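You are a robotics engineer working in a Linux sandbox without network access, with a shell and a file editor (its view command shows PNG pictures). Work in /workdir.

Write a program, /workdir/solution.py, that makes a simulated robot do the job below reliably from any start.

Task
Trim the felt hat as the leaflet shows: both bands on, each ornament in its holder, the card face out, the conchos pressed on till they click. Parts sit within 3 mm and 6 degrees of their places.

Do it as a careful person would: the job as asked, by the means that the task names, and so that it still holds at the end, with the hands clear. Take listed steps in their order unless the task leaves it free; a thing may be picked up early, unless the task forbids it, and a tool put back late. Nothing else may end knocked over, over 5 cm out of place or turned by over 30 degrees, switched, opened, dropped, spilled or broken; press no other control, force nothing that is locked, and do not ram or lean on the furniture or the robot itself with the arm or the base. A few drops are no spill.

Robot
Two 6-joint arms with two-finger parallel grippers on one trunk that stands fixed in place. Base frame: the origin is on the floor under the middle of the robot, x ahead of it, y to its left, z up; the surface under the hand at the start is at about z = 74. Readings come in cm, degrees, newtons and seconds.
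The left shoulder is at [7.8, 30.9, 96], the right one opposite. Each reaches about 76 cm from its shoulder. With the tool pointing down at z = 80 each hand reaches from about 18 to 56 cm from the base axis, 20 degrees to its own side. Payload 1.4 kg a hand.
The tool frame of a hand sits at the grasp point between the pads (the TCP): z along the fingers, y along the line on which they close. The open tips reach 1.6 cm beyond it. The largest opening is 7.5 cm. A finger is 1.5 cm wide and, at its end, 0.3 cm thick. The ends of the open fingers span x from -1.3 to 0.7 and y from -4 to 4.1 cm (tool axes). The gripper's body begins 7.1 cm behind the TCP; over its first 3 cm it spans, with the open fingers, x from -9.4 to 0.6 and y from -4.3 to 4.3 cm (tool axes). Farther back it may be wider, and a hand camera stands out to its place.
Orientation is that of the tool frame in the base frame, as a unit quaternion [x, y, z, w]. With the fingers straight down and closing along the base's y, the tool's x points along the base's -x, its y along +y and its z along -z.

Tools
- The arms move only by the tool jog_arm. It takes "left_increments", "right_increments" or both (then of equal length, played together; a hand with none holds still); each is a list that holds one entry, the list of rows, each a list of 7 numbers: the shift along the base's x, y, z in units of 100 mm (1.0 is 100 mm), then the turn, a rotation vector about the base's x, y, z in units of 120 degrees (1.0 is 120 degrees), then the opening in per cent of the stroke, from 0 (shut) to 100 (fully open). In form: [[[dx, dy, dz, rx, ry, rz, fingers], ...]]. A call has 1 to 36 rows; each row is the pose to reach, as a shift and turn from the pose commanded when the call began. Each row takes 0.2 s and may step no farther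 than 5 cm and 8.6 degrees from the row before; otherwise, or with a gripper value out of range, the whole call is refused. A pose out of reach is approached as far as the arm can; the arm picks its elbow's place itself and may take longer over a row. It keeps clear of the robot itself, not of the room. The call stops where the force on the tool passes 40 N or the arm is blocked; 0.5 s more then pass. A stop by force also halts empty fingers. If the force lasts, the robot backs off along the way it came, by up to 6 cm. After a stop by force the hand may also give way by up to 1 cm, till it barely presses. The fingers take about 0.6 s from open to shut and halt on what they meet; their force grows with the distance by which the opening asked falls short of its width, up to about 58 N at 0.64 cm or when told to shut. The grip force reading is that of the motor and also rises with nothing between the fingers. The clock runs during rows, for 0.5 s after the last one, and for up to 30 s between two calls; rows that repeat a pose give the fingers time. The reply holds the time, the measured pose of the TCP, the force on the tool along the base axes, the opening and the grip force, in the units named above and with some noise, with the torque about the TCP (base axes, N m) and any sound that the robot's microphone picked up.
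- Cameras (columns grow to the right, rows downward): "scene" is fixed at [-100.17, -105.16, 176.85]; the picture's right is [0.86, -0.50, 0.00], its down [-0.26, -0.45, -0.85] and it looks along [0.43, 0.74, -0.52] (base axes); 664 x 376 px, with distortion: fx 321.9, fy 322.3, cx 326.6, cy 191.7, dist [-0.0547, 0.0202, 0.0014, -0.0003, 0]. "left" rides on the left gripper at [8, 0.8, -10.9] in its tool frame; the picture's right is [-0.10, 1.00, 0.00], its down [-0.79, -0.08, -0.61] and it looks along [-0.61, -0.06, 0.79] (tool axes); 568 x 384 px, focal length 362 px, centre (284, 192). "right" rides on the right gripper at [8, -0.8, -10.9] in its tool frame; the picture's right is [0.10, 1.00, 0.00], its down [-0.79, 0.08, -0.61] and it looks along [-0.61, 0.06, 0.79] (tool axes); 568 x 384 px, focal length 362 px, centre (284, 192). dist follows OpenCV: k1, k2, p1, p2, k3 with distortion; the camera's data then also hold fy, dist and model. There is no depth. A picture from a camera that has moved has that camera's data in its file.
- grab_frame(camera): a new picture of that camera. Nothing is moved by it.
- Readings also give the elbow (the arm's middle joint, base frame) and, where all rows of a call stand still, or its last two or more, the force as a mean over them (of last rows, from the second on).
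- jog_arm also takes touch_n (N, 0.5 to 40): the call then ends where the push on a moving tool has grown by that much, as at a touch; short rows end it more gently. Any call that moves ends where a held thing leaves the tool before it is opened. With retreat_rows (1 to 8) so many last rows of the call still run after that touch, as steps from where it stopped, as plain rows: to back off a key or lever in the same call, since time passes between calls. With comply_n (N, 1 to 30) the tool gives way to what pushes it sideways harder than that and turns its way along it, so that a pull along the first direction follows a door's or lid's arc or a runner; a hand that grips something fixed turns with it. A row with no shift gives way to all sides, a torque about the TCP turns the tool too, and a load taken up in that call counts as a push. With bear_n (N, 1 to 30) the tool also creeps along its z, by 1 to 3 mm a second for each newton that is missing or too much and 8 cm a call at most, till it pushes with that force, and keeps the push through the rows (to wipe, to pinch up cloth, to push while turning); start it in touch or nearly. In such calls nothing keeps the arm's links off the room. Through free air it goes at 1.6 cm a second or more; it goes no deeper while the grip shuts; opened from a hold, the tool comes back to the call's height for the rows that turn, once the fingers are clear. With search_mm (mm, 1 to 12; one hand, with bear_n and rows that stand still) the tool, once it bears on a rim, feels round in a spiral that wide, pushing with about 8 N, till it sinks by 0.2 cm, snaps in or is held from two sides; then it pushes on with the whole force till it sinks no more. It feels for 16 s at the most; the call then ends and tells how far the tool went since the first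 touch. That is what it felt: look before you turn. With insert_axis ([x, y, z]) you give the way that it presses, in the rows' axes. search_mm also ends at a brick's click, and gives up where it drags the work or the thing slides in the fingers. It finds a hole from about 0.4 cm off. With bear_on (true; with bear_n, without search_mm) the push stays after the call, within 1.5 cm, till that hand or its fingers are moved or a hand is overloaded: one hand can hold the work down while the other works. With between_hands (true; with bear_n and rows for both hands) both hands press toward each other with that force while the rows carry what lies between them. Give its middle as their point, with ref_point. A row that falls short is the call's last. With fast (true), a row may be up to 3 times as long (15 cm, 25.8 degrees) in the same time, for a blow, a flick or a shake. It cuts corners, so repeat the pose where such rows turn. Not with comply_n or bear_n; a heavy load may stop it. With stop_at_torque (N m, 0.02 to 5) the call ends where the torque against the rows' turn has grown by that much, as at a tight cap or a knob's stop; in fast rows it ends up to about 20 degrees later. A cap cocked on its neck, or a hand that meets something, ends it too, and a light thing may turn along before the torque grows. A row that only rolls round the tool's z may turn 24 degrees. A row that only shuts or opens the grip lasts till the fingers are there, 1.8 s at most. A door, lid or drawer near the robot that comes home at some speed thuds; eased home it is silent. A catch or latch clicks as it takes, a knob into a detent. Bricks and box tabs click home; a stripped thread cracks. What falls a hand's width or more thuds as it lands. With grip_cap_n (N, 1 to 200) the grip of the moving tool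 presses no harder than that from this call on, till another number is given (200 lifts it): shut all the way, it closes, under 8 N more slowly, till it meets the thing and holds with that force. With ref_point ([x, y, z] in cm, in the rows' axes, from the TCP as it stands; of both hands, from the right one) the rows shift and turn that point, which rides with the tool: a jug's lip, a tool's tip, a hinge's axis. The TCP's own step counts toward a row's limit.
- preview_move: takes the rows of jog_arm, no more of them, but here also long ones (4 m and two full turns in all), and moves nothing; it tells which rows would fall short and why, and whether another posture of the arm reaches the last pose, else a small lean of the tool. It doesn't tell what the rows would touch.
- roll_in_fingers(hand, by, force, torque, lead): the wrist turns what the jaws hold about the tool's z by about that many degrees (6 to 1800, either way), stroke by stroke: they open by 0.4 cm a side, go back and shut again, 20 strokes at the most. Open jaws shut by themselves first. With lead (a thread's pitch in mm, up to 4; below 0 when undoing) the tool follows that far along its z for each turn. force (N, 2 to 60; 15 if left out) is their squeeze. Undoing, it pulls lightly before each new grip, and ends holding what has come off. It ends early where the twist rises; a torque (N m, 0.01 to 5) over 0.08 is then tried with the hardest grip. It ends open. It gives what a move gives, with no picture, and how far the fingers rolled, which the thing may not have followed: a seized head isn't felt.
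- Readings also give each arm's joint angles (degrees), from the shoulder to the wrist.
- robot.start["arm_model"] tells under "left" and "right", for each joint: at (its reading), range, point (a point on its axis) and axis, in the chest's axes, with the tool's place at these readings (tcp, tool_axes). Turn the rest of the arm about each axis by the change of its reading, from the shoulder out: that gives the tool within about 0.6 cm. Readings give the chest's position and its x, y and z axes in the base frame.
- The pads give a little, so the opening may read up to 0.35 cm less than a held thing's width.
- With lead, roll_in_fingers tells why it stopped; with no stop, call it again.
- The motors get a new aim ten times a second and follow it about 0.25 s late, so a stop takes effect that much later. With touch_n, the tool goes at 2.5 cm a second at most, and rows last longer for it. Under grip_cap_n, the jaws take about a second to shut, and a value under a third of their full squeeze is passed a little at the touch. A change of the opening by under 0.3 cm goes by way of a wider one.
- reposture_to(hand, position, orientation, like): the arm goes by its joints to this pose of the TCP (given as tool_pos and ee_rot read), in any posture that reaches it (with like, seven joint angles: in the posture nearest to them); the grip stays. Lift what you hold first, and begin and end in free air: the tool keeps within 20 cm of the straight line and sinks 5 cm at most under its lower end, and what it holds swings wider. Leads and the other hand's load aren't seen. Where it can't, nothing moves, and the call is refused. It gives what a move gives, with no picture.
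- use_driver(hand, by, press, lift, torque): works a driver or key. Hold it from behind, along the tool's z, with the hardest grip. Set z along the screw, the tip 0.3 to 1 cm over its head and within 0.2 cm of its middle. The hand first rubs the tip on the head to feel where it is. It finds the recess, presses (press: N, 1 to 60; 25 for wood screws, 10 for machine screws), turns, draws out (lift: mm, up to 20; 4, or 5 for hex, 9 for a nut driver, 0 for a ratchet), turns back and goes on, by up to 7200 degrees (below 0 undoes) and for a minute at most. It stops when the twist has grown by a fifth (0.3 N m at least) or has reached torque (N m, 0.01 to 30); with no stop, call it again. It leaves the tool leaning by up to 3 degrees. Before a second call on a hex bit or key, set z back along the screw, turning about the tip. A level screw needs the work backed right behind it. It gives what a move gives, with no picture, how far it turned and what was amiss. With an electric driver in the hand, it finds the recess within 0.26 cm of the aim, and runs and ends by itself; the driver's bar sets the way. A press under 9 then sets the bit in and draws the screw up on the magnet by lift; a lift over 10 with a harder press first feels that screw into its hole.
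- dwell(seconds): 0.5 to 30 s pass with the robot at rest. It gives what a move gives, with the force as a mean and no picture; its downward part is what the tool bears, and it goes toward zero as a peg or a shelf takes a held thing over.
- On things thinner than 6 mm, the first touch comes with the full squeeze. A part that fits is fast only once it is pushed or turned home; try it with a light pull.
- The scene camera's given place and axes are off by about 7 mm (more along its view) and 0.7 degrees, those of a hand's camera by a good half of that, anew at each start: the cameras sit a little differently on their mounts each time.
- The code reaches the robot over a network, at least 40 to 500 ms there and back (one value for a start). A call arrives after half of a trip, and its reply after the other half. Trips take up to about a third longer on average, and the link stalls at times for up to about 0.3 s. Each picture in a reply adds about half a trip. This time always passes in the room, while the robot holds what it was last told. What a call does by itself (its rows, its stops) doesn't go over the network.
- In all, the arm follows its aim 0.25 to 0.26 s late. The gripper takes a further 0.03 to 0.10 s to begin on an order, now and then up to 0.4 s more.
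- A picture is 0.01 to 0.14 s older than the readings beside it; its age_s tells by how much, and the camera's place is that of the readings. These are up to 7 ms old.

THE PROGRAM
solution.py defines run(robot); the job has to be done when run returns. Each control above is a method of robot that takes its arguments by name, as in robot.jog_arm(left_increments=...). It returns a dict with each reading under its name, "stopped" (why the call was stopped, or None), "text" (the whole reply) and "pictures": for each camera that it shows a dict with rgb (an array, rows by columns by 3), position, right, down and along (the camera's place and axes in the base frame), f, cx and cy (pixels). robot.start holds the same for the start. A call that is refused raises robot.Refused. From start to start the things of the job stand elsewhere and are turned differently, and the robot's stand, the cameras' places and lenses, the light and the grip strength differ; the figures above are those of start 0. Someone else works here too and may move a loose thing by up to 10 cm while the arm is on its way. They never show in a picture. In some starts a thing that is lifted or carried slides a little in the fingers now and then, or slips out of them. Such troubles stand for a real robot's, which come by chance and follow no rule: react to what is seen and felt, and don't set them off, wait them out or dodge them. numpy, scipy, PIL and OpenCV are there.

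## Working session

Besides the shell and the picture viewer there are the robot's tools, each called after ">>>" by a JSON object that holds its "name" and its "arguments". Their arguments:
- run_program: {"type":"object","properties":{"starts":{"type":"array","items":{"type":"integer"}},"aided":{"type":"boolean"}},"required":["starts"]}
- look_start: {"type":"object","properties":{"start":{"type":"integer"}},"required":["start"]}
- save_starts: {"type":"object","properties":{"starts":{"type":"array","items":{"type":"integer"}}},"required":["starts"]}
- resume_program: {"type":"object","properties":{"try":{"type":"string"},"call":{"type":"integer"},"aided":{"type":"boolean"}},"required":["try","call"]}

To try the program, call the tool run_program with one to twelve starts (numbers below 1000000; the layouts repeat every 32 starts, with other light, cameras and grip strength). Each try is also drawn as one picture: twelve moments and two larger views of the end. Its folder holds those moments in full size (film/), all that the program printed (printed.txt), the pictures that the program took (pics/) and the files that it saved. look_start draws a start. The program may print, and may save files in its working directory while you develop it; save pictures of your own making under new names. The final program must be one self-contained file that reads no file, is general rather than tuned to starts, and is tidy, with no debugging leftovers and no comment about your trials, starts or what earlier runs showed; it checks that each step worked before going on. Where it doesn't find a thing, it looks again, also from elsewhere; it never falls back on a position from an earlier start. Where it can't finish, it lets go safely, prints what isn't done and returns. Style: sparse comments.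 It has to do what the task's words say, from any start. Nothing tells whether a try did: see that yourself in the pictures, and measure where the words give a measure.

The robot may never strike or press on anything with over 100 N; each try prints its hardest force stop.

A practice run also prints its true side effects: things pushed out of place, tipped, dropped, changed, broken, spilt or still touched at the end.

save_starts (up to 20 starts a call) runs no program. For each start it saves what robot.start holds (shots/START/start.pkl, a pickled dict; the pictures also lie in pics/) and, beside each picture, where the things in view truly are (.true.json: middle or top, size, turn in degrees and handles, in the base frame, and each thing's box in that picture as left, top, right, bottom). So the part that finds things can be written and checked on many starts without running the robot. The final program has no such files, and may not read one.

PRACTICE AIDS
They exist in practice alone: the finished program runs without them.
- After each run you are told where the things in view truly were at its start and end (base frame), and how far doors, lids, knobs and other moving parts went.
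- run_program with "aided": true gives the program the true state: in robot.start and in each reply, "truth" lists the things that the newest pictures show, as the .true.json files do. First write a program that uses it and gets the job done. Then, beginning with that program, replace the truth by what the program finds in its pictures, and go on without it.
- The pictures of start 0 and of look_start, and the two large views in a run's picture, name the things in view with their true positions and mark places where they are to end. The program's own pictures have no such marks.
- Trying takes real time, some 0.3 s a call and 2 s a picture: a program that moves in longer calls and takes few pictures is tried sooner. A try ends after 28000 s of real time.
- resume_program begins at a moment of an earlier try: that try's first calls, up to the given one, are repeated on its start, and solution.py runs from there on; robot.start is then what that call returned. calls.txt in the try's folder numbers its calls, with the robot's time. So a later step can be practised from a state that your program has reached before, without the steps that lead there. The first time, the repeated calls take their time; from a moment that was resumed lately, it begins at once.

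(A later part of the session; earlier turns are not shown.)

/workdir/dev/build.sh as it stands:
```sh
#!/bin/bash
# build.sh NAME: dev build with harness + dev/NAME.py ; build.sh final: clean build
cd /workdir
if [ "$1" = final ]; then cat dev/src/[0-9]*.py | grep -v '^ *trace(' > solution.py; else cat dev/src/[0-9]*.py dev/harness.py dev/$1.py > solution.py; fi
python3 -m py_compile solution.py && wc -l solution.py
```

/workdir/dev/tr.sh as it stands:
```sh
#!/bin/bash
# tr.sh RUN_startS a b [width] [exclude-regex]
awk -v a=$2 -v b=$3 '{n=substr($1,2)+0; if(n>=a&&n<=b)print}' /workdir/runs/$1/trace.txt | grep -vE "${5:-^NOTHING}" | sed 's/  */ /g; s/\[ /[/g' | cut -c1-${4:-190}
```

>>> {"name": "run_program", "arguments": {"starts": [450,451,456,457,458,459,463,469,470,474,475,477], "aided": true}}

```text
start 450: the program ran to its end; ended at 1188 s after 699 calls; force stops 0; side effects: none; picture: runs/050_start450/film.png
truly, at the start (base frame, cm): western felt hat middle [42.5, -9.0, 79.6], turned -90.0 degrees; leather hat band middle [33.8, 21.5, 76.2], turned -92.0 degrees; turquoise bead hat band middle [31.8, -40.7, 76.0], turned -94.0 degrees; teal feather middle [49.2, 12.6, 82.0], turned -92.0 degrees; dried button flower middle [49.1, 18.4, 80.3], turned -92.0 degrees; heart hat pick middle [48.5, -38.7, 78.5], turned -94.0 degrees; small playing card middle [48.5, -33.0, 77.8], turned -94.0 degrees; silver concho middle [41.4, 43.2, 74.5], turned 119.0 degrees; silver concho middle [46.2, 26.2, 75.3], turned -156.0 degrees; silver concho middle [50.6, 43.9, 74.5], turned -151.0 degrees; hat pick board middle [36.3, -41.0, 75.5], turned -94.0 degrees; feather board middle [37.5, 21.8, 75.9], turned -92.0 degrees
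truly, at the end (base frame, cm): western felt hat middle [42.3, -8.4, 79.6], turned -90.0 degrees; leather hat band middle [41.9, -8.5, 75.9], turned -89.0 degrees; turquoise bead hat band middle [42.4, -8.4, 77.7], turned -89.0 degrees; barred pheasant feather middle [39.9, 2.0, 82.6], turned -105.0 degrees; teal feather middle [36.9, -0.1, 81.9], turned -102.0 degrees; red feather middle [34.6, -2.4, 81.4], turned -96.0 degrees; dried button flower middle [33.5, -5.4, 80.3], turned -93.0 degrees; star hat pick middle [34.9, -14.6, 78.7], turned -81.0 degrees; heart hat pick middle [37.3, -17.4, 78.5], turned -76.0 degrees; daisy hat pick middle [40.4, -18.9, 78.6], turned -71.0 degrees; small playing card middle [33.0, -9.2, 77.8], turned -89.0 degrees; silver concho middle [37.9, -21.2, 75.1], turned 40.0 degrees; silver concho middle [46.8, -21.2, 75.1], turned -6.0 degrees; silver concho middle [42.4, -22.1, 75.1], turned 180.0 degrees; hat pick board middle [36.3, -41.0, 75.5], turned -94.0 degrees; feather board middle [38.0, 21.7, 75.9], turned -92.0 degrees
not done [] 1188

start 451: the program ran to its end; ended at 1187 s after 644 calls; force stops 0; side effects: none; picture: runs/050_start451/film.png
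truly, at the start (base frame, cm): western felt hat middle [36.2, -14.2, 79.6], turned -90.0 degrees; leather hat band middle [27.2, 17.4, 76.2], turned -95.0 degrees; turquoise bead hat band middle [27.5, -47.3, 76.0], turned -81.0 degrees; barred pheasant feather middle [42.8, 19.3, 82.6], turned -95.0 degrees; teal feather middle [42.1, 7.7, 82.0], turned -95.0 degrees; red feather middle [43.3, 25.1, 81.4], turned -95.0 degrees; dried button flower middle [42.4, 13.5, 80.3], turned -95.0 degrees; daisy hat pick middle [44.2, -47.4, 78.6], turned -81.0 degrees; small playing card middle [42.1, -36.2, 77.8], turned -81.0 degrees; silver concho middle [53.3, 19.1, 74.5], turned 161.0 degrees; silver concho middle [49.7, 8.8, 74.5], turned 60.0 degrees; feather board middle [31.0, 17.5, 75.9], turned -95.0 degrees; hat trimming leaflet middle [64.5, -13.6, 87.3], turned -87.0 degrees; hat pick board middle [32.0, -46.6, 75.5], turned -81.0 degrees
truly, at the end (base frame, cm): western felt hat middle [36.3, -13.9, 79.6], turned -90.0 degrees; leather hat band middle [35.7, -13.9, 75.9], turned -88.0 degrees; turquoise bead hat band middle [36.2, -13.9, 77.7], turned -90.0 degrees; barred pheasant feather middle [33.2, -3.5, 82.6], turned -105.0 degrees; teal feather middle [30.0, -4.8, 81.9], turned -100.0 degrees; red feather middle [28.6, -7.9, 81.4], turned -96.0 degrees; dried button flower middle [26.7, -10.7, 80.3], turned -92.0 degrees; star hat pick middle [28.8, -20.3, 78.7], turned -81.0 degrees; heart hat pick middle [31.2, -22.9, 78.5], turned -75.0 degrees; daisy hat pick middle [34.4, -24.7, 78.6], turned -69.0 degrees; small playing card middle [26.7, -14.7, 77.8], turned -89.0 degrees; silver concho middle [40.8, -26.8, 75.1], turned -18.0 degrees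; silver concho middle [31.9, -26.8, 75.1], turned -93.0 degrees; silver concho middle [36.4, -27.7, 75.1], turned 91.0 degrees; hat pick board middle [32.0, -46.6, 75.5], turned -81.0 degrees; feather board middle [30.9, 17.5, 75.9], turned -95.0 degrees
not done [] 1187

start 456: the program ran to its end; ended at 1131 s after 691 calls; force stops 0; side effects: none; picture: runs/050_start456/film.png
truly, at the start (base frame, cm): western felt hat middle [42.5, -4.0, 79.6], turned -90.0 degrees; leather hat band middle [32.8, 28.4, 76.2], turned -90.0 degrees; turquoise bead hat band middle [31.5, -35.8, 76.0], turned -86.0 degrees; barred pheasant feather middle [48.2, 31.4, 82.6], turned -90.0 degrees; teal feather middle [48.4, 19.9, 82.0], turned -90.0 degrees; red feather middle [48.3, 37.3, 81.4], turned -90.0 degrees; dried button flower middle [48.2, 25.7, 80.3], turned -90.0 degrees; star hat pick middle [48.5, -43.0, 78.7], turned -86.0 degrees; heart hat pick middle [47.6, -31.5, 78.5], turned -86.0 degrees; daisy hat pick middle [48.0, -37.3, 78.6], turned -86.0 degrees; silver concho middle [43.1, 47.4, 74.5], turned -180.0 degrees; hat pick board middle [35.9, -35.4, 75.5], turned -86.0 degrees; feather board middle [36.6, 28.7, 75.9], turned -90.0 degrees
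truly, at the end (base frame, cm): western felt hat middle [42.5, -3.7, 79.6], turned -90.0 degrees; leather hat band middle [41.9, -3.8, 75.9], turned -92.0 degrees; turquoise bead hat band middle [42.4, -3.7, 77.7], turned -87.0 degrees; barred pheasant feather middle [40.3, 6.8, 82.6], turned -110.0 degrees; teal feather middle [37.4, 5.1, 81.9], turned -105.0 degrees; red feather middle [35.3, 2.8, 81.4], turned -101.0 degrees; dried button flower middle [33.7, -0.1, 80.3], turned -96.0 degrees; star hat pick middle [34.3, -9.4, 78.7], turned -84.0 degrees; heart hat pick middle [36.8, -12.4, 78.5], turned -79.0 degrees; daisy hat pick middle [39.9, -14.2, 78.6], turned -74.0 degrees; small playing card middle [33.0, -4.1, 77.8], turned -91.0 degrees; silver concho middle [42.4, -17.5, 75.1], turned 131.0 degrees; silver concho middle [37.9, -16.6, 75.1], turned 90.0 degrees; silver concho middle [46.8, -16.6, 75.1], turned -98.0 degrees; hat pick board middle [35.9, -35.4, 75.5], turned -86.0 degrees; feather board middle [36.6, 28.7, 75.9], turned -90.0 degrees
not done [] 1130

start 457: the program ran to its end; ended at 2278 s after 1759 calls; force stops 0; side effects: none; picture: runs/050_start457/film.png
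truly, at the start (base frame, cm): western felt hat middle [39.3, -9.6, 79.6], turned -88.0 degrees; leather hat band middle [27.0, 24.2, 76.2], turned -83.0 degrees; turquoise bead hat band middle [27.9, -40.7, 76.0], turned -90.0 degrees; barred pheasant feather middle [44.2, 24.0, 82.6], turned -91.0 degrees; teal feather middle [44.3, 12.4, 82.0], turned -91.0 degrees; red feather middle [44.3, 29.8, 81.4], turned -91.0 degrees; dried button flower middle [44.2, 18.2, 80.3], turned -91.0 degrees; star hat pick middle [44.4, -49.1, 78.7], turned -89.0 degrees; heart hat pick middle [44.3, -37.5, 78.5], turned -89.0 degrees; daisy hat pick middle [44.3, -43.3, 78.6], turned -89.0 degrees; small playing card middle [44.0, -31.9, 77.8], turned -90.0 degrees; silver concho middle [44.7, 41.7, 74.5], turned -13.0 degrees; hat pick board middle [32.4, -40.7, 75.5], turned -90.0 degrees; feather board middle [32.5, 21.3, 75.9], turned -91.0 degrees
truly, at the end (base frame, cm): western felt hat middle [41.5, -11.4, 79.6], turned -94.0 degrees; leather hat band middle [41.0, -11.4, 75.9], turned -92.0 degrees; turquoise bead hat band middle [41.6, -11.5, 77.7], turned -90.0 degrees; barred pheasant feather middle [39.1, -1.4, 82.6], turned -109.0 degrees; teal feather middle [36.1, -2.0, 81.9], turned -105.0 degrees; red feather middle [34.2, -4.9, 81.4], turned -100.0 degrees; dried button flower middle [32.7, -7.9, 80.3], turned -96.0 degrees; star hat pick middle [33.6, -17.2, 78.7], turned -84.0 degrees; heart hat pick middle [35.8, -20.0, 78.5], turned -78.0 degrees; daisy hat pick middle [38.8, -21.8, 78.6], turned -73.0 degrees; small playing card middle [32.1, -11.7, 77.8], turned -92.0 degrees; silver concho middle [40.5, -25.2, 75.1], turned -173.0 degrees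; silver concho middle [36.1, -24.0, 75.1], turned -73.0 degrees; silver concho middle [45.0, -24.6, 75.1], turned -94.0 degrees; hat pick board middle [32.3, -40.7, 75.5], turned -89.0 degrees; feather board middle [32.5, 21.3, 75.9], turned -91.0 degrees
66 193 FAILED leather band the leather band is not seated
339 612 FAILED concho 1 a concho does not click on
470 746 FAILED concho 1 a concho does not click on
579 859 FAILED concho 1 a concho does not click on
701 987 FAILED concho 1 a concho does not click on
832 1121 FAILED concho 1 a concho does not click on
997 1329 FAILED concho 2 a concho does not click on
1108 1447 FAILED concho 2 a concho does not click on
1214 1557 FAILED concho 2 a concho does not click on
not done [] 2278

start 458: the program ran to its end; ended at 1127 s after 678 calls; force stops 0; side effects: none; picture: runs/050_start458/film.png
truly, at the start (base frame, cm): western felt hat middle [37.5, -9.0, 79.6], turned -90.0 degrees; leather hat band middle [26.7, 21.7, 76.2], turned -92.0 degrees; turquoise bead hat band middle [28.5, -42.1, 76.0], turned -81.0 degrees; barred pheasant feather middle [42.1, 24.4, 82.6], turned -92.0 degrees; teal feather middle [42.0, 12.8, 82.0], turned -92.0 degrees; red feather middle [42.3, 30.2, 81.4], turned -92.0 degrees; dried button flower middle [42.0, 18.6, 80.3], turned -92.0 degrees; star hat pick middle [46.1, -47.9, 78.7], turned -81.0 degrees; heart hat pick middle [44.2, -36.5, 78.5], turned -81.0 degrees; daisy hat pick middle [45.2, -42.2, 78.6], turned -81.0 degrees; small playing card middle [43.1, -31.0, 77.8], turned -81.0 degrees; silver concho middle [30.4, 42.7, 74.5], turned 129.0 degrees; silver concho middle [50.9, 22.1, 74.5], turned 83.0 degrees; hat pick board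 middle [32.9, -41.4, 75.5], turned -81.0 degrees; feather board middle [30.4, 22.0, 75.9], turned -92.0 degrees
truly, at the end (base frame, cm): western felt hat middle [37.2, -8.5, 79.6], turned -91.0 degrees; leather hat band middle [36.6, -8.5, 75.9], turned -88.0 degrees; turquoise bead hat band middle [37.2, -8.4, 77.7], turned -92.0 degrees; barred pheasant feather middle [34.4, 1.7, 82.6], turned -103.0 degrees; teal feather middle [31.0, 0.6, 81.9], turned -100.0 degrees; red feather middle [29.5, -2.1, 81.4], turned -96.0 degrees; dried button flower middle [28.2, -5.5, 80.3], turned -93.0 degrees; star hat pick middle [29.7, -14.8, 78.7], turned -80.0 degrees; heart hat pick middle [32.1, -17.6, 78.5], turned -75.0 degrees; daisy hat pick middle [35.4, -19.0, 78.6], turned -69.0 degrees; small playing card middle [27.7, -9.3, 77.8], turned -89.0 degrees; silver concho middle [41.5, -21.4, 75.1], turned 90.0 degrees; silver concho middle [32.6, -21.3, 75.1], turned 29.0 degrees; silver concho middle [37.1, -22.3, 75.1], turned -67.0 degrees; hat pick board middle [32.9, -41.4, 75.5], turned -81.0 degrees; feather board middle [30.4, 22.0, 75.9], turned -92.0 degrees
not done [] 1127

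start 459: the program ran to its end; ended at 1196 s after 736 calls; force stops 0; side effects: none; picture: runs/050_start459/film.png
truly, at the start (base frame, cm): western felt hat middle [34.9, -4.8, 79.6], turned 5.0 degrees; leather hat band middle [28.8, 27.6, 76.2], turned -90.0 degrees; turquoise bead hat band middle [25.0, -35.1, 76.0], turned -91.0 degrees; barred pheasant feather middle [44.1, 30.8, 82.6], turned -90.0 degrees; teal feather middle [44.4, 19.2, 82.0], turned -90.0 degrees; red feather middle [44.2, 36.6, 81.4], turned -90.0 degrees; dried button flower middle [44.2, 25.0, 80.3], turned -90.0 degrees; heart hat pick middle [41.4, -32.2, 78.5], turned -90.0 degrees; small playing card middle [41.2, -26.6, 77.8], turned -91.0 degrees; silver concho middle [29.3, 32.7, 75.3], turned -90.0 degrees; silver concho middle [42.7, 44.4, 74.5], turned -31.0 degrees; silver concho middle [49.2, 40.5, 74.5], turned -160.0 degrees; feather board middle [32.5, 28.0, 75.9], turned -90.0 degrees; hat pick board middle [29.5, -35.2, 75.5], turned -91.0 degrees; hat trimming leaflet middle [67.2, -2.7, 87.3], turned -98.0 degrees
truly, at the end (base frame, cm): western felt hat middle [34.2, -4.3, 79.6], turned -87.0 degrees; leather hat band middle [33.7, -4.4, 75.9], turned -88.0 degrees; turquoise bead hat band middle [34.2, -4.3, 77.7], turned -84.0 degrees; barred pheasant feather middle [31.2, 5.5, 82.6], turned -105.0 degrees; teal feather middle [28.3, 4.1, 82.0], turned -101.0 degrees; red feather middle [26.3, 1.4, 81.4], turned -96.0 degrees; dried button flower middle [24.9, -1.5, 80.3], turned -92.0 degrees; star hat pick middle [26.6, -10.7, 78.7], turned -80.0 degrees; heart hat pick middle [29.2, -13.4, 78.5], turned -75.0 degrees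; daisy hat pick middle [32.4, -15.0, 78.6], turned -70.0 degrees; small playing card middle [24.8, -5.4, 77.8], turned -86.0 degrees; silver concho middle [30.5, -17.4, 75.1], turned -157.0 degrees; silver concho middle [35.0, -18.1, 75.1], turned -88.0 degrees; silver concho middle [39.3, -16.9, 75.1], turned 123.0 degrees; hat pick board middle [29.5, -35.2, 75.5], turned -91.0 degrees; feather board middle [32.5, 28.0, 75.9], turned -90.0 degrees
not done [] 1196

start 463: the program ran to its end; ended at 1188 s after 771 calls; force stops 0; side effects: none; picture: runs/050_start463/film.png
truly, at the start (base frame, cm): western felt hat middle [42.7, -14.1, 79.6], turned -90.0 degrees; leather hat band middle [35.1, 15.6, 76.2], turned -93.0 degrees; turquoise bead hat band middle [33.5, -44.7, 76.0], turned -92.0 degrees; barred pheasant feather middle [49.1, 20.8, 82.6], turned -90.0 degrees; teal feather middle [49.4, 9.2, 82.0], turned -90.0 degrees; red feather middle [49.2, 26.6, 81.4], turned -90.0 degrees; dried button flower middle [49.2, 15.0, 80.3], turned -90.0 degrees; heart hat pick middle [50.0, -42.2, 78.5], turned -92.0 degrees; daisy hat pick middle [49.8, -48.0, 78.6], turned -92.0 degrees; small playing card middle [49.9, -36.5, 77.8], turned -92.0 degrees; silver concho middle [32.5, 35.2, 74.5], turned 83.0 degrees; silver concho middle [53.2, 11.0, 75.0], turned -80.0 degrees; hat pick board middle [38.0, -44.8, 75.5], turned -92.0 degrees; feather board middle [37.5, 18.0, 75.9], turned -90.0 degrees; hat trimming leaflet middle [71.0, -15.7, 87.3], turned -88.0 degrees
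truly, at the end (base frame, cm): western felt hat middle [42.8, -14.2, 79.6], turned -89.0 degrees; leather hat band middle [42.3, -14.2, 75.9], turned -87.0 degrees; turquoise bead hat band middle [42.7, -14.2, 77.7], turned -90.0 degrees; barred pheasant feather middle [39.5, -3.4, 82.6], turned -104.0 degrees; teal feather middle [36.6, -5.1, 81.9], turned -101.0 degrees; red feather middle [34.5, -7.7, 81.4], turned -96.0 degrees; dried button flower middle [33.6, -11.1, 80.3], turned -92.0 degrees; star hat pick middle [35.2, -20.4, 78.7], turned -80.0 degrees; heart hat pick middle [37.8, -23.1, 78.5], turned -76.0 degrees; daisy hat pick middle [41.1, -24.6, 78.6], turned -69.0 degrees; small playing card middle [33.1, -15.1, 77.8], turned -87.0 degrees; silver concho middle [38.6, -27.2, 75.1], turned 23.0 degrees; silver concho middle [43.1, -28.0, 75.1], turned 82.0 degrees; hat pick board middle [37.9, -44.8, 75.5], turned -92.0 degrees; feather board middle [37.5, 18.0, 75.9], turned -90.0 degrees
417 673 FAILED concho 3 a concho does not click on
not done [] 1188

start 469: the program ran to its end; ended at 1663 s after 909 calls; force stops 1, the hardest at 40 N; side effects: none; picture: runs/050_start469/film.png
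truly, at the start (base frame, cm): western felt hat middle [45.4, -8.4, 79.6], turned 178.0 degrees; leather hat band middle [37.2, 22.0, 76.2], turned -90.0 degrees; turquoise bead hat band middle [38.4, -38.3, 76.0], turned -93.0 degrees; barred pheasant feather middle [52.6, 25.2, 82.6], turned -90.0 degrees; teal feather middle [52.9, 13.6, 82.0], turned -90.0 degrees; dried button flower middle [52.7, 19.4, 80.3], turned -90.0 degrees; heart hat pick middle [55.0, -36.3, 78.5], turned -93.0 degrees; daisy hat pick middle [54.6, -42.0, 78.6], turned -93.0 degrees; small playing card middle [55.1, -30.6, 77.8], turned -93.0 degrees; silver concho middle [52.1, 39.4, 74.5], turned -144.0 degrees; silver concho middle [68.1, 24.3, 74.5], turned 58.0 degrees; silver concho middle [61.6, 19.5, 74.5], turned 163.0 degrees; hat pick board middle [42.9, -38.6, 75.5], turned -93.0 degrees; feather board middle [41.0, 22.4, 75.9], turned -90.0 degrees
truly, at the end (base frame, cm): western felt hat middle [45.4, -7.5, 79.6], turned -89.0 degrees; leather hat band middle [44.9, -7.5, 75.9], turned -89.0 degrees; turquoise bead hat band middle [45.5, -7.5, 77.7], turned -89.0 degrees; barred pheasant feather middle [42.7, 2.9, 82.6], turned -107.0 degrees; teal feather middle [39.7, 1.9, 81.9], turned -103.0 degrees; red feather middle [37.5, -0.7, 81.4], turned -98.0 degrees; dried button flower middle [36.2, -4.2, 80.3], turned -93.0 degrees; star hat pick middle [37.7, -13.5, 78.7], turned -81.0 degrees; heart hat pick middle [40.1, -16.3, 78.5], turned -77.0 degrees; daisy hat pick middle [43.3, -17.9, 78.6], turned -71.0 degrees; small playing card middle [35.7, -8.0, 77.8], turned -89.0 degrees; silver concho middle [41.1, -20.4, 75.1], turned -176.0 degrees; silver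 concho middle [50.0, -20.3, 75.1], turned -101.0 degrees; silver concho middle [45.6, -21.3, 75.1], turned -58.0 degrees; hat pick board middle [42.9, -38.6, 75.5], turned -93.0 degrees; feather board middle [41.0, 22.4, 75.9], turned -90.0 degrees
422 803 FAILED concho 1 a concho does not click on
not done [] 1663

start 470: the program ran to its end; ended at 1366 s after 799 calls; force stops 0; side effects: none; picture: runs/050_start470/film.png
truly, at the start (base frame, cm): western felt hat middle [47.5, -14.0, 79.6], turned -90.0 degrees; leather hat band middle [38.0, 17.5, 76.2], turned -86.0 degrees; turquoise bead hat band middle [38.6, -45.6, 76.0], turned -88.0 degrees; barred pheasant feather middle [53.2, 21.7, 82.6], turned -86.0 degrees; teal feather middle [54.2, 10.1, 82.0], turned -86.0 degrees; red feather middle [52.8, 27.5, 81.4], turned -86.0 degrees; dried button flower middle [53.6, 15.9, 80.3], turned -86.0 degrees; star hat pick middle [55.3, -53.6, 78.7], turned -88.0 degrees; heart hat pick middle [55.0, -42.0, 78.5], turned -88.0 degrees; daisy hat pick middle [55.1, -47.8, 78.6], turned -88.0 degrees; small playing card middle [54.5, -36.4, 77.8], turned -88.0 degrees; silver concho middle [50.0, 23.9, 75.3], turned 151.0 degrees; hat pick board middle [43.1, -45.4, 75.5], turned -88.0 degrees; feather board middle [41.7, 18.1, 75.9], turned -86.0 degrees
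truly, at the end (base frame, cm): western felt hat middle [44.5, -13.1, 79.6], turned -91.0 degrees; leather hat band middle [43.9, -13.1, 75.9], turned -90.0 degrees; turquoise bead hat band middle [44.5, -13.1, 77.7], turned -90.0 degrees; barred pheasant feather middle [41.8, -2.0, 82.6], turned -108.0 degrees; teal feather middle [39.1, -4.2, 81.9], turned -103.0 degrees; red feather middle [36.4, -6.3, 81.4], turned -98.0 degrees; dried button flower middle [35.6, -9.8, 80.3], turned -95.0 degrees; star hat pick middle [36.7, -19.2, 78.7], turned -83.0 degrees; heart hat pick middle [39.2, -22.0, 78.5], turned -77.0 degrees; daisy hat pick middle [41.9, -23.6, 78.6], turned -71.0 degrees; small playing card middle [35.0, -13.6, 77.8], turned -90.0 degrees; silver concho middle [44.3, -26.8, 75.1], turned -53.0 degrees; silver concho middle [48.8, -26.0, 75.1], turned 1.0 degrees; silver concho middle [39.9, -25.9, 75.1], turned 125.0 degrees; hat pick board middle [43.2, -45.4, 75.5], turned -88.0 degrees; feather board middle [42.6, 18.4, 75.9], turned -87.0 degrees
27 131 FAILED hat the hat is not where it was
351 698 FAILED concho 3 a concho is not where it was
not done [] 1365

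start 474: the program ran to its end; ended at 1485 s after 737 calls; force stops 0; side effects: none; picture: runs/050_start474/film.png
truly, at the start (base frame, cm): western felt hat middle [47.5, -14.0, 79.6], turned -90.0 degrees; leather hat band middle [37.1, 16.7, 76.2], turned -90.0 degrees; turquoise bead hat band middle [37.0, -46.4, 76.0], turned -85.0 degrees; barred pheasant feather middle [52.5, 19.8, 82.6], turned -90.0 degrees; teal feather middle [52.7, 8.2, 82.0], turned -90.0 degrees; red feather middle [52.5, 25.6, 81.4], turned -90.0 degrees; dried button flower middle [52.5, 14.0, 80.3], turned -90.0 degrees; star hat pick middle [54.2, -53.4, 78.7], turned -85.0 degrees; heart hat pick middle [53.2, -41.9, 78.5], turned -85.0 degrees; daisy hat pick middle [53.7, -47.6, 78.6], turned -85.0 degrees; small playing card middle [52.4, -36.2, 77.8], turned -85.0 degrees; silver concho middle [45.8, 34.7, 74.5], turned -10.0 degrees; silver concho middle [50.9, 34.7, 74.5], turned -110.0 degrees; silver concho middle [56.2, 5.8, 75.1], turned 78.0 degrees; hat pick board middle [41.5, -46.0, 75.5], turned -85.0 degrees; feather board middle [40.8, 17.1, 75.9], turned -90.0 degrees
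truly, at the end (base frame, cm): western felt hat middle [47.4, -13.7, 79.6], turned -90.0 degrees; leather hat band middle [46.8, -13.7, 75.9], turned -88.0 degrees; turquoise bead hat band middle [47.3, -13.6, 77.7], turned -90.0 degrees; barred pheasant feather middle [44.5, -3.2, 82.6], turned -106.0 degrees; teal feather middle [41.2, -4.5, 81.9], turned -101.0 degrees; red feather middle [39.0, -7.2, 81.4], turned -98.0 degrees; dried button flower middle [38.3, -10.6, 80.3], turned -93.0 degrees; star hat pick middle [39.8, -19.8, 78.7], turned -80.0 degrees; heart hat pick middle [42.2, -22.5, 78.5], turned -76.0 degrees; daisy hat pick middle [45.3, -24.1, 78.6], turned -69.0 degrees; small playing card middle [37.7, -14.4, 77.8], turned -89.0 degrees; silver concho middle [43.1, -26.6, 75.2], turned -53.0 degrees; silver concho middle [47.5, -27.5, 75.1], turned -130.0 degrees; hat pick board middle [41.8, -46.0, 75.5], turned -84.0 degrees; feather board middle [40.5, 17.0, 75.9], turned -91.0 degrees
not done [] 1485

start 475: the program ran to its end; ended at 1283 s after 725 calls; force stops 0; side effects: none; picture: runs/050_start475/film.png
truly, at the start (base frame, cm): western felt hat middle [42.5, -19.0, 79.6], turned -90.0 degrees; leather hat band middle [33.1, 14.3, 76.2], turned -82.0 degrees; turquoise bead hat band middle [32.6, -51.3, 76.0], turned -83.0 degrees; barred pheasant feather middle [47.9, 19.5, 82.6], turned -82.0 degrees; teal feather middle [49.7, 8.0, 82.0], turned -82.0 degrees; red feather middle [47.1, 25.2, 81.4], turned -82.0 degrees; dried button flower middle [48.7, 13.8, 80.3], turned -82.0 degrees; heart hat pick middle [48.6, -46.4, 78.5], turned -83.0 degrees; daisy hat pick middle [49.3, -52.1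, 78.6], turned -83.0 degrees; small playing card middle [47.7, -40.8, 77.8], turned -83.0 degrees; silver concho middle [63.3, 15.3, 74.5], turned 103.0 degrees; silver concho middle [52.8, 6.1, 75.3], turned -83.0 degrees; hat pick board middle [37.1, -50.8, 75.5], turned -83.0 degrees; feather board middle [36.7, 15.2, 75.9], turned -82.0 degrees
truly, at the end (base frame, cm): western felt hat middle [42.0, -17.8, 79.6], turned -88.0 degrees; leather hat band middle [41.6, -17.8, 75.9], turned -89.0 degrees; turquoise bead hat band middle [42.1, -17.7, 77.7], turned -91.0 degrees; red feather middle [34.0, -11.1, 81.4], turned -97.0 degrees; dried button flower middle [32.9, -14.6, 80.3], turned -93.0 degrees; star hat pick middle [34.5, -23.9, 78.7], turned -80.0 degrees; heart hat pick middle [36.9, -26.6, 78.5], turned -76.0 degrees; daisy hat pick middle [40.2, -28.4, 78.6], turned -70.0 degrees; small playing card middle [32.5, -18.5, 77.8], turned -89.0 degrees; silver concho middle [38.0, -30.8, 75.1], turned -65.0 degrees; silver concho middle [46.8, -30.5, 75.1], turned 59.0 degrees; silver concho middle [42.4, -31.6, 75.1], turned -81.0 degrees; hat pick board middle [37.1, -50.8, 75.5], turned -83.0 degrees; feather board middle [36.7, 15.2, 75.9], turned -82.0 degrees
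80 213 FAILED bead band the bead band slipped out of the fingers
299 603 FAILED concho 3 a concho is out of reach
303 615 FAILED concho 3 a concho is out of reach
not done [] 1282

start 477: the program ran to its end; ended at 1138 s after 643 calls; force stops 0; side effects: none; picture: runs/050_start477/film.png
truly, at the start (base frame, cm): western felt hat middle [38.9, 1.1, 79.6], turned -91.0 degrees; leather hat band middle [27.8, 32.5, 76.2], turned -94.0 degrees; turquoise bead hat band middle [25.4, -30.1, 76.0], turned -88.0 degrees; teal feather middle [42.9, 23.1, 82.0], turned -94.0 degrees; red feather middle [43.7, 40.5, 81.4], turned -93.0 degrees; dried button flower middle [43.0, 28.9, 80.3], turned -93.0 degrees; heart hat pick middle [41.7, -26.5, 78.5], turned -88.0 degrees; small playing card middle [41.3, -20.9, 77.8], turned -88.0 degrees; silver concho middle [55.0, 32.7, 74.5], turned 75.0 degrees; silver concho middle [28.3, 32.5, 75.3], turned -94.0 degrees; silver concho middle [54.2, 27.9, 74.5], turned -107.0 degrees; feather board middle [31.5, 32.6, 75.9], turned -94.0 degrees; hat pick board middle [29.9, -30.0, 75.5], turned -88.0 degrees; hat trimming leaflet middle [67.7, 0.9, 87.3], turned -84.0 degrees
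truly, at the end (base frame, cm): western felt hat middle [39.3, 1.3, 79.6], turned -91.0 degrees; leather hat band middle [38.7, 1.3, 75.9], turned -90.0 degrees; turquoise bead hat band middle [39.2, 1.4, 77.7], turned 93.0 degrees; barred pheasant feather middle [36.7, 11.8, 82.6], turned -109.0 degrees; teal feather middle [33.9, 9.8, 81.9], turned -103.0 degrees; red feather middle [31.8, 7.6, 81.4], turned -98.0 degrees; dried button flower middle [30.4, 4.7, 80.3], turned -94.0 degrees; star hat pick middle [31.3, -4.5, 78.7], turned -82.0 degrees; heart hat pick middle [33.7, -7.4, 78.5], turned -78.0 degrees; daisy hat pick middle [37.0, -9.1, 78.6], turned -72.0 degrees; small playing card middle [29.6, 0.8, 77.8], turned -90.0 degrees; silver concho middle [39.1, -12.5, 75.1], turned -25.0 degrees; silver concho middle [34.6, -11.5, 75.1], turned -144.0 degrees; silver concho middle [43.5, -11.7, 75.1], turned -178.0 degrees; feather board middle [31.5, 32.6, 75.9], turned -94.0 degrees; hat pick board middle [29.9, -30.0, 75.5], turned -88.0 degrees
not done [] 1137
```

```bash
cd /workdir; dev/build.sh final; cat dev/harness.py | head -90; dev/tr.sh 050_start457 255 340 220
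```

```text
2270 solution.py

# ======== dev harness (not part of the final program)
import pickle, traceback, zlib, base64, time
np.set_printoptions(precision=2,suppress=True,linewidth=200)
TRUE={'hat':'western felt hat','leather band':'leather hat band','bead band':'turquoise bead hat band','feather board':'feather board','pick board':'hat pick board','leaflet':'hat trimming leaflet',
 'pheasant':'barred pheasant feather','teal':'teal feather','red':'red feather','flower':'dried button flower','star':'star hat pick','heart':'heart hat pick','daisy':'daisy hat pick','card':'small playing card'}
class Spy:
    def __init__(s,robot):
        s.r=robot; s.start=dict(robot.start); s.Refused=robot.Refused; s.log=[]; s.truth={}; s.n=0; s.scene=None; s.note(robot.start); s.t=0
    def note(s,r):
        for t in r.get('truth',[]): s.truth[t['name'] if 'concho' not in t['name'] else s.ckey(t)]=t
    def ckey(s,t):
        near=[k for k,u in s.truth.items() if isinstance(k,tuple) and np.linalg.norm(np.subtract(u['centre'],t['centre']))<1.5]
        if near: return near[0]
        return ('concho',len(s.truth)+s.n*100)
    def __getattr__(s,name):
        def call(**kw):
            r=getattr(s.r,name)(**kw); s.n+=1; s.note(r); s.t=r.get('time',s.t)
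            s.log.append(dict(n=s.n,name=name,kw=kw,r={k:v for k,v in r.items() if k!='pictures'}))
            if name!='preview_move' and (r.get('stopped') or 'sound' in r.get('text','') or 'short' in r.get('text','')): say('CALL',[l[:150] for l in r['text'].splitlines() if not l.startswith(('left_','right_','chest','time','truth'))])
            return r
        return call
SPY=[None]; SHOTS=[]; MARKS={}
TF=open('trace.txt','w')
def say(*a): print('[%d %ds]'%(SPY[0].n,SPY[0].t),*a,flush=True,file=TF)
_look=Arm.look
def look(self):
    out=_look(self); p=self.picture
    SHOTS.append(dict(n=SPY[0].n,hand=self.hand,q=p.q,opening=p.opening,scene=self.scene.copy().__dict__,counts=out,truth=SPY[0].log[-1]['r'].get('truth')))
    SHOTS[-1]['t']=SPY[0].t
    SHOTS[-1]['scene']['cov']=SHOTS[-1]['scene']['cov'].astype(np.float32)
    return out
Arm.look=look
def cnt(r,*names): return ' '.join('%s %d/%d'%(k[:7],*v) for k,v in (r or {}).items() if v[1] and (not names or k in names))
def tru(n):
    t=SPY[0].truth.get(TRUE.get(n,n)); return t and (t['centre'],t['yaw'],t['tilt'],t['foot_top_z'])
def truepose(n):
    t=SPY[0].truth[TRUE[n]]; T=flat(*t['centre'][:2],{'leather band':t['centre'][2]-1.4,'bead band':t['centre'][2]}.get(n,74),t['yaw'])
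    return T@shift(y=0.45) if n=='leather band' else T
def dev_main(robot,body):
    SPY[0]=Spy(robot)
    if not robot.start.get('pictures',{}).get('left') or not robot.start['pictures'].get('right'):
        SPY[0].start['pictures']={c:SPY[0].grab_frame(camera=c)['pictures'][c] for c in ('scene','left','right')}
    try: body(SPY[0])
    except Exception: print(traceback.format_exc()[-500:]); say(traceback.format_exc())
    finally: pickle.dump(dict(log=SPY[0].log,shots=SHOTS,marks=MARKS,truth0=robot.start.get('truth')),open('log.pkl','wb'))

def setup(robot):
    sc=Scene(); A={h:Arm(robot,sc,h) for h in HANDS}
    for h in HANDS: sc.track('fingers',A[h].picture)
    for n in ('feather board','pick board','hat','leather band','bead band'): sc.put(n,truepose(n),(.05,.05,.02,.03,.03,.4))
    for n in ('leather band','bead band'):
        if np.hypot(*(sc[n]-sc['hat'])[:2,3])<3: sc.put(n,SEATS[n][1]@turn('z',heading(sc[n])-heading(sc['hat'])),(.1,.1,.03,.1,.1,1),'hat')
    for n,(b,x) in RACKS.items(): sc.put(n,shift(x,11.78,.8),(.06,.06,.02,2.5,2.5,4),b)
    for h,b in (('left','feather board'),('right','pick board')):
        c=carry(sc[b],(0,-4,0))
        for dx,dy,z,yaw in ((-1,0,99,0),(0,4,96,-55),(0,-4,96,55)):
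            A[h].travel(aim((c[0]+dx,c[1]+dy,z),yaw),7.5); r=A[h].look(); sc.track('fingers',A[h].picture)
    if TRUE['leaflet'] in SPY[0].truth: sc.put('leaflet',truepose('leaflet'),(.1,.1,.02,.03,.03,.6))
    return sc,A
def where(n,ref='leather band'):
    t=SPY[0].truth[TRUE[n]]; return carry(inv(truepose(ref)),t['centre']),t['yaw']-SPY[0].truth[TRUE[ref]]['yaw'],t['tilt'],t['foot_top_z'][0]

def fmt(x,name=None):
    if isinstance(x,dict): return cnt(x,name,'leather band','hat','feather board','pick board')
    if isinstance(x,(float,np.floating)): return '%.2f'%x
    if isinstance(x,(tuple,list)): return '('+' '.join(fmt(y) for y in x)+')'
    return str(x)
def trace(tag,*a):
    name=a[0] if a and isinstance(a[0],str) else None
    try: extra=where(name) if name in RACKS and TRUE[name] in SPY[0].truth else (tru(name),) if name in TRUE and tru(name) else ()
    except Exception: extra=()
    say(tag,*[fmt(x,name) for x in a],*(['|'] if extra else []),*map(fmt,extra))
    if tag=='FAILED': print(SPY[0].n,int(SPY[0].t),tag,*a,flush=True)
def tc(point,ref=None):
    C=[t for k,t in SPY[0].truth.items() if isinstance(k,tuple)]
    if not C: return None
    t=min(C,key=lambda t:np.linalg.norm(np.array(t['centre'])-point)); c=np.array(t['centre'])
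    return (carry(inv(truepose(ref)),c) if ref and TRUE[ref] in SPY[0].truth else c),t['tilt']
def setup_job(robot):
    job=Job(robot); job.scene,job.arms=setup(robot); return job

Job.misfit=lambda self,name: gap(inv(self.seat(name)) @ self.scene[name], np.eye(4))
[257 545s] press 0.15 [-0.02 -0.2 0.39] (-4.10 -1.20 5.80) ([13.1 -3.97 1.4 ] 2)
[260 547s] look concho 1 leather 17/36 pick bo 0/9 hat 27/45
[260 547s] refit concho 1 (28.75 29) [0.1 0.01 -0.11 -0.15 0.53 -0.01]
[265 552s] press 0.15 [-0.02 -0.06 0.46] (-4.10 -1.30 6.40) ([13.18 -3.77 1.4 ] 1)
[266 552s] press -0.35 [-0.05 -0.07 0.4 ] (-4.40 -1.70 11.70) ([13.18 -3.77 1.4 ] 2)
[267 553s] press -0.85 [-0.02 -0.04 0.36] (-5.20 -1.80 14.60) ([13.18 -3.77 1.4 ] 2)
[268 554s] press -1.35 [-0.08 -0.02 0.31] (-4.70 -3.10 17.30) ([13.18 -3.77 1.4 ] 3)
[269 555s] press -1.85 [-0.11 -0.01 0.25] (0.60 -4.00 22.00) ([13.18 -3.77 1.4 ] 3)
[273 557s] look concho 1 leather 0/31 pick bo 0/9 hat 31/48
[273 557s] refit concho 1 (36.25 28) [0.03 -0. -0.05 -0.1 0.36 -0.01]
[278 562s] press 0.15 [0.01 0.09 0.49] (-3.60 -0.10 5.50) ([13.17 -3.67 1.4 ] 1)
[279 563s] press -0.35 [-0.04 0.09 0.49] (1.60 -1.50 8.00) ([13.17 -3.67 1.4 ] 2)
[280 564s] press -0.85 [-0.06 0.05 0.41] (-4.90 -1.80 14.00) ([13.17 -3.67 1.4 ] 2)
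[281 565s] press -1.35 [-0.08 0.08 0.33] (-4.70 -2.90 18.10) ([13.17 -3.67 1.4 ] 3)
[282 566s] press -1.85 [-0.16 0.08 0.26] (-5.20 -3.90 21.20) ([13.06 -3.58 1.4 ] 3)
[287 569s] look concho 1 leather 16/32 pick bo 0/10 hat 27/46
[287 569s] refit concho 1 (33.75 25) [0.02 -0. -0.03 -0.04 0.21 -0. ]
[292 574s] press 0.15 [-0.05 0.15 0.59] (4.40 -1.20 4.70) ([13.17 -3.67 1.4 ] 1)
[293 575s] press -0.35 [0. 0.15 0.47] (-4.00 -1.10 10.30) ([13.16 -3.57 1.4 ] 1)
[294 575s] press -0.85 [-0.06 0.16 0.43] (-4.00 -2.30 14.20) ([13.16 -3.57 1.4 ] 2)
[297 577s] look concho 1 leather 18/35 pick bo 0/10 hat 28/48
[297 577s] refit concho 1 (36.25 28) [0.01 -0. -0.02 -0.05 0.17 -0. ]
[302 582s] press 0.15 [0.17 0.15 0.57] (3.30 -0.10 4.10) ([13.37 -3.65 1.4 ] 1)
[303 582s] press -0.35 [0.11 0.13 0.48] (-3.70 -0.80 10.60) ([13.37 -3.65 1.4 ] 1)
[304 583s] press -0.85 [0.07 0.17 0.41] (-3.90 -2.30 13.50) ([13.36 -3.55 1.4 ] 2)
[308 586s] look concho 1 leather 19/34 pick bo 0/9 hat 29/43
[308 586s] refit concho 1 (36.25 25) [0.01 -0. -0.02 -0.15 0.12 -0. ]
[313 590s] press 0.15 [-0.12 0.01 0.57] (-4.70 -1.10 8.30) ([13.08 -3.77 1.4 ] 2)
[314 591s] press -0.35 [-0.16 0.04 0.49] (-4.00 0.20 10.00) ([13.08 -3.77 1.4 ] 2)
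[315 593s] press -0.85 [-0.21 0.05 0.53] (1.80 -1.60 11.60) ([13.08 -3.77 1.4 ] 2)
[316 593s] press -1.35 [-0.2 0.05 0.41] (-5.10 -2.00 18.40) ([13.08 -3.77 1.4 ] 2)
[317 595s] press -1.85 [-0.27 0.07 0.34] (-5.10 -4.70 21.80) ([12.97 -3.68 1.4 ] 3)
[321 597s] look concho 1 leather 19/34 pick bo 0/10 hat 24/40
[321 597s] refit concho 1 (32.50 30) [0.01 0. -0.01 -0.09 -0.06 0. ]
[326 602s] press 0.15 [-0.02 0.21 0.55] (-5.00 -1.10 8.20) ([13.26 -3.56 1.4 ] 1)
[327 602s] press -0.35 [-0.03 0.19 0.5 ] (-4.70 -2.30 10.90) ([13.16 -3.57 1.4 ] 1)
[328 603s] press -0.85 [-0.07 0.21 0.47] (-4.10 -2.30 14.50) ([13.16 -3.57 1.4 ] 2)
[329 604s] press -1.35 [-0.05 0.23 0.42] (1.70 -3.10 19.70) ([13.16 -3.57 1.4 ] 2)
[330 605s] press -1.85 [-0.07 0.22 0.34] (-0.40 -2.90 22.80) ([13.16 -3.57 1.4 ] 2)
[333 607s] look concho 1 leather 18/32 pick bo 0/9 hat 30/46
[333 607s] refit concho 1 (32.50 22) [0.01 -0. -0.01 -0.12 0.04 -0. ]
[338 611s] press 0.15 [0.01 0.06 0.62] (2.70 -0.60 5.20) ([13.18 -3.77 1.4 ] 2)
[339 612s] FAILED concho 1 a concho does not click on
[340 614s] relay concho 1 2.28 right [30. 12. 74.86]
```

```bash
cd /workdir; grep -n "STUDS" dev/src/*.py | head; dev/tr.sh 050_start457 20 72 200 | cut -c1-210; echo ...; dev/tr.sh 050_start457 225 257 200
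```

```text
dev/src/20_models.py:17:STUDS = np.array([(12.92, -4.44), (13.83, 0), (12.92, 4.44)])
dev/src/20_models.py:92:    studs = [edge(*oval(0.56, 0.56, 0.56, 10, x, y), 'ground', 'ground') for x, y in STUDS]
dev/src/35_scene.py:250:        studs = np.array([carry(turn('z', yaw), np.c_[STUDS, [0.55] * 3]) for yaw in range(360)])
dev/src/60_concho.py:279:        stud, stale = shift(*STUDS[CONCHOS.index(name)], 0.6), self.holder(name)
[21 70s] found pick board [32.5 -41.12 74. ] -89.06 | ((32.40 -40.70 75.50) -90.00 0 (74.00 77.00))
[21 70s] found bead band [27.79 -41.16 76.13] -89.51 | ((27.90 -40.70 76.00) -90.00 0 (75.60 76.40))
[25 105s] found hat [39.14 -10.02 74. ] -87.46 | ((39.30 -9.60 79.60) -88.00 0 (74.00 85.20))
[25 105s] leaflet ([67.27 -7.97 74. ] -91.38)
[25 105s] DONE survey
[27 130s] studs 0.19 0 pick bo 20/20 hat 67/83
[27 130s] DONE hat | ((39.30 -9.60 79.60) -88.00 0 (74.00 85.20))
[27 130s] plan leather band right [4.18 7.52 3.01] -17.26 32.50 (2.41 1.41) | ((27.00 24.20 76.20) -83.00 0 (74.80 77.60))
[30 138s] take leather band feather 39/55 leather 51/82 | ((27.00 24.20 76.20) -83.00 0 (74.80 77.60))
[32 140s] take leather band feather 42/54 leather 51/77 | ((27.00 24.20 76.20) -83.00 0 (74.80 77.60))
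[41 150s] grip leather band 0.31 [-0.26 0.02 -0.18 0.04 0.04 0.05] | ((27.10 24.40 76.20) -84.00 0 (74.80 77.60))
[43 152s] refit leather band (0.00 0 16 -21 20 -21 -21 -21 -21 -21) [-1.01 0.06 0.7 1.6 1.62 3.55] | ((26.90 24.20 79.60) -84.00 1 (78.00 81.20))
[46 163s] look leather band feather 49/56 hat 13/19 | ((38.60 -10.90 88.80) -85.00 2 (86.90 90.60))
[46 163s] refit leather band (47.50 34) [0.13 -0.15 0.06 -0.51 -0.71 -0.13] | ((38.60 -10.90 88.80) -85.00 2 (86.90 90.60))
[49 166s] look leather band feather 0/55 hat 14/21 | ((38.50 -10.90 87.80) -86.00 2 (86.00 89.70))
[49 166s] refit leather band (51.25 40) [-0.04 0.01 0.06 -0.02 -0.05 0.03] | ((38.50 -10.90 87.80) -86.00 2 (86.00 89.70))
[51 170s] look leather band feather 0/55 hat 16/24 | ((38.40 -10.90 85.30) -85.00 2 (83.50 87.10))
[51 170s] refit leather band (35.00 28) [0.01 -0. 0.01 0.04 0.02 0. ] | ((38.40 -10.90 85.30) -85.00 2 (83.50 87.10))
[55 175s] look leather band feather 0/51 hat 18/22 | ((38.70 -10.50 81.90) -85.00 2 (80.10 83.80))
[55 175s] refit leather band (0.00 0 -21 -21 -21 -21 -21 -21 -21 -21) [0. 0. 0. 0. 0. 0.] | ((38.70 -10.50 81.90) -85.00 2 (80.10 83.80))
[57 178s] release leather band 4.80 [-0.11 0.28 4.51 -0.28 -0. 0.21] | ((38.70 -10.70 80.60) -85.00 1 (79.00 82.30))
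[64 190s] check feather 83/86 leather 86/114 hat 39/44
[66 193s] check feather 12/12 leather 89/146 hat 63/107
[66 193s] band leather band [-0.15 0.05 -0.31 -0.37 0.52 -0.58] | ((37.40 -10.80 75.90) -90.00 0 (74.50 77.30))
[66 193s] FAILED leather band the leather band is not seated | ((37.40 -10.80 75.90) -90.00 0 (74.50 77.30))
[69 198s] check feather 85/88 leather 115/145 hat 42/45
[71 200s] check feather 14/14 leather 123/141 pick bo 0/8 hat 81/110
[71 200s] band leather band [-0.09 -0.01 0.02 0.34 -0. -0.61] | ((37.40 -10.80 75.90) -90.00 0 (74.50 77.30))
...
[227 496s] refit concho 1 (33.75 27) [0.01 0. -0.02 -0.06 -0.06 0. ]
[235 517s] take concho 1 feather 0/11 leather 46/62 hat 27/33 concho 28/40
[237 518s] take concho 1 feather 0/9 leather 33/44 hat 15/26 concho 25/40
[242 524s] grip concho 1 2.25 [0.01 -0.13 0. 0.11 0.08 0.38]
[244 526s] refit concho 1 (23.75 22) [0.01 0.01 -0.04 0.17 -1.08 -0. ]
[247 537s] look concho 1 leather 16/32 pick bo 0/11 hat 34/60
[247 537s] refit concho 1 (28.75 22) [0.03 0.01 -0.01 -0.34 -0.36 -0.01]
[251 540s] look concho 1 leather 16/34 pick bo 0/10 hat 31/53
[251 540s] refit concho 1 (26.25 24) [0.02 0. -0.02 -0.28 -0.03 -0.01]
[254 542s] look concho 1 leather 17/34 pick bo 0/9 hat 31/49
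[254 542s] refit concho 1 (28.75 23) [0.01 0. -0.02 -0.25 -0.08 -0.01]
[257 545s] press 0.15 [-0.02 -0.2 0.39] (-4.10 -1.20 5.80) ([13.1 -3.97 1.4 ] 2)
```

```bash
cd /workdir; cat dev/ov.py; R=050 C=2 K=1.2 python3 dev/ov.py 457:260 457:333 463:410 469:415
```

```text
exec(open('/workdir/dev/load.py').read())
# usage: [raw] cols start:n ... (run prefix from env R) -> overlays of whole pictures
R=os.environ.get('R','028'); C={}; out=[]; raw='raw' in sys.argv; k=float(os.environ.get('K',1.0))
for a in sys.argv[1:]:
    if ':' not in a: continue
    st,n=a.split(':')
    if st not in C: C[st]=shots(f'{R}_start{st}')[0]
    s=min(C[st],key=lambda s:abs(s['n']-int(n)))
    I=cv2.resize(s['data']['rgb'],None,fx=k,fy=k,interpolation=cv2.INTER_CUBIC) if raw else overlay(s['sc'],s['pic'],k)
    cv2.putText(I,'%s:%d %s'%(st,s['n'],s['hand']),(3,14),0,.55,(0,255,0),2); out.append(I)
    print(st,s['n'],' '.join('%s %d/%d'%(k[:8],*v) for k,v in s['counts'].items() if v[1]))
tile(out,int(os.environ.get('C',3)))
457 260 leather  17/36 pick boa 0/9 bead ban 12/16 hat 27/45
457 333 leather  18/32 pick boa 0/9 bead ban 12/15 hat 30/46
463 411 pick boa 14/14 bead ban 15/19 hat 28/30 concho 2 32/35
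469 410 leather  16/32 pick boa 16/16 bead ban 13/26 hat 41/55
```

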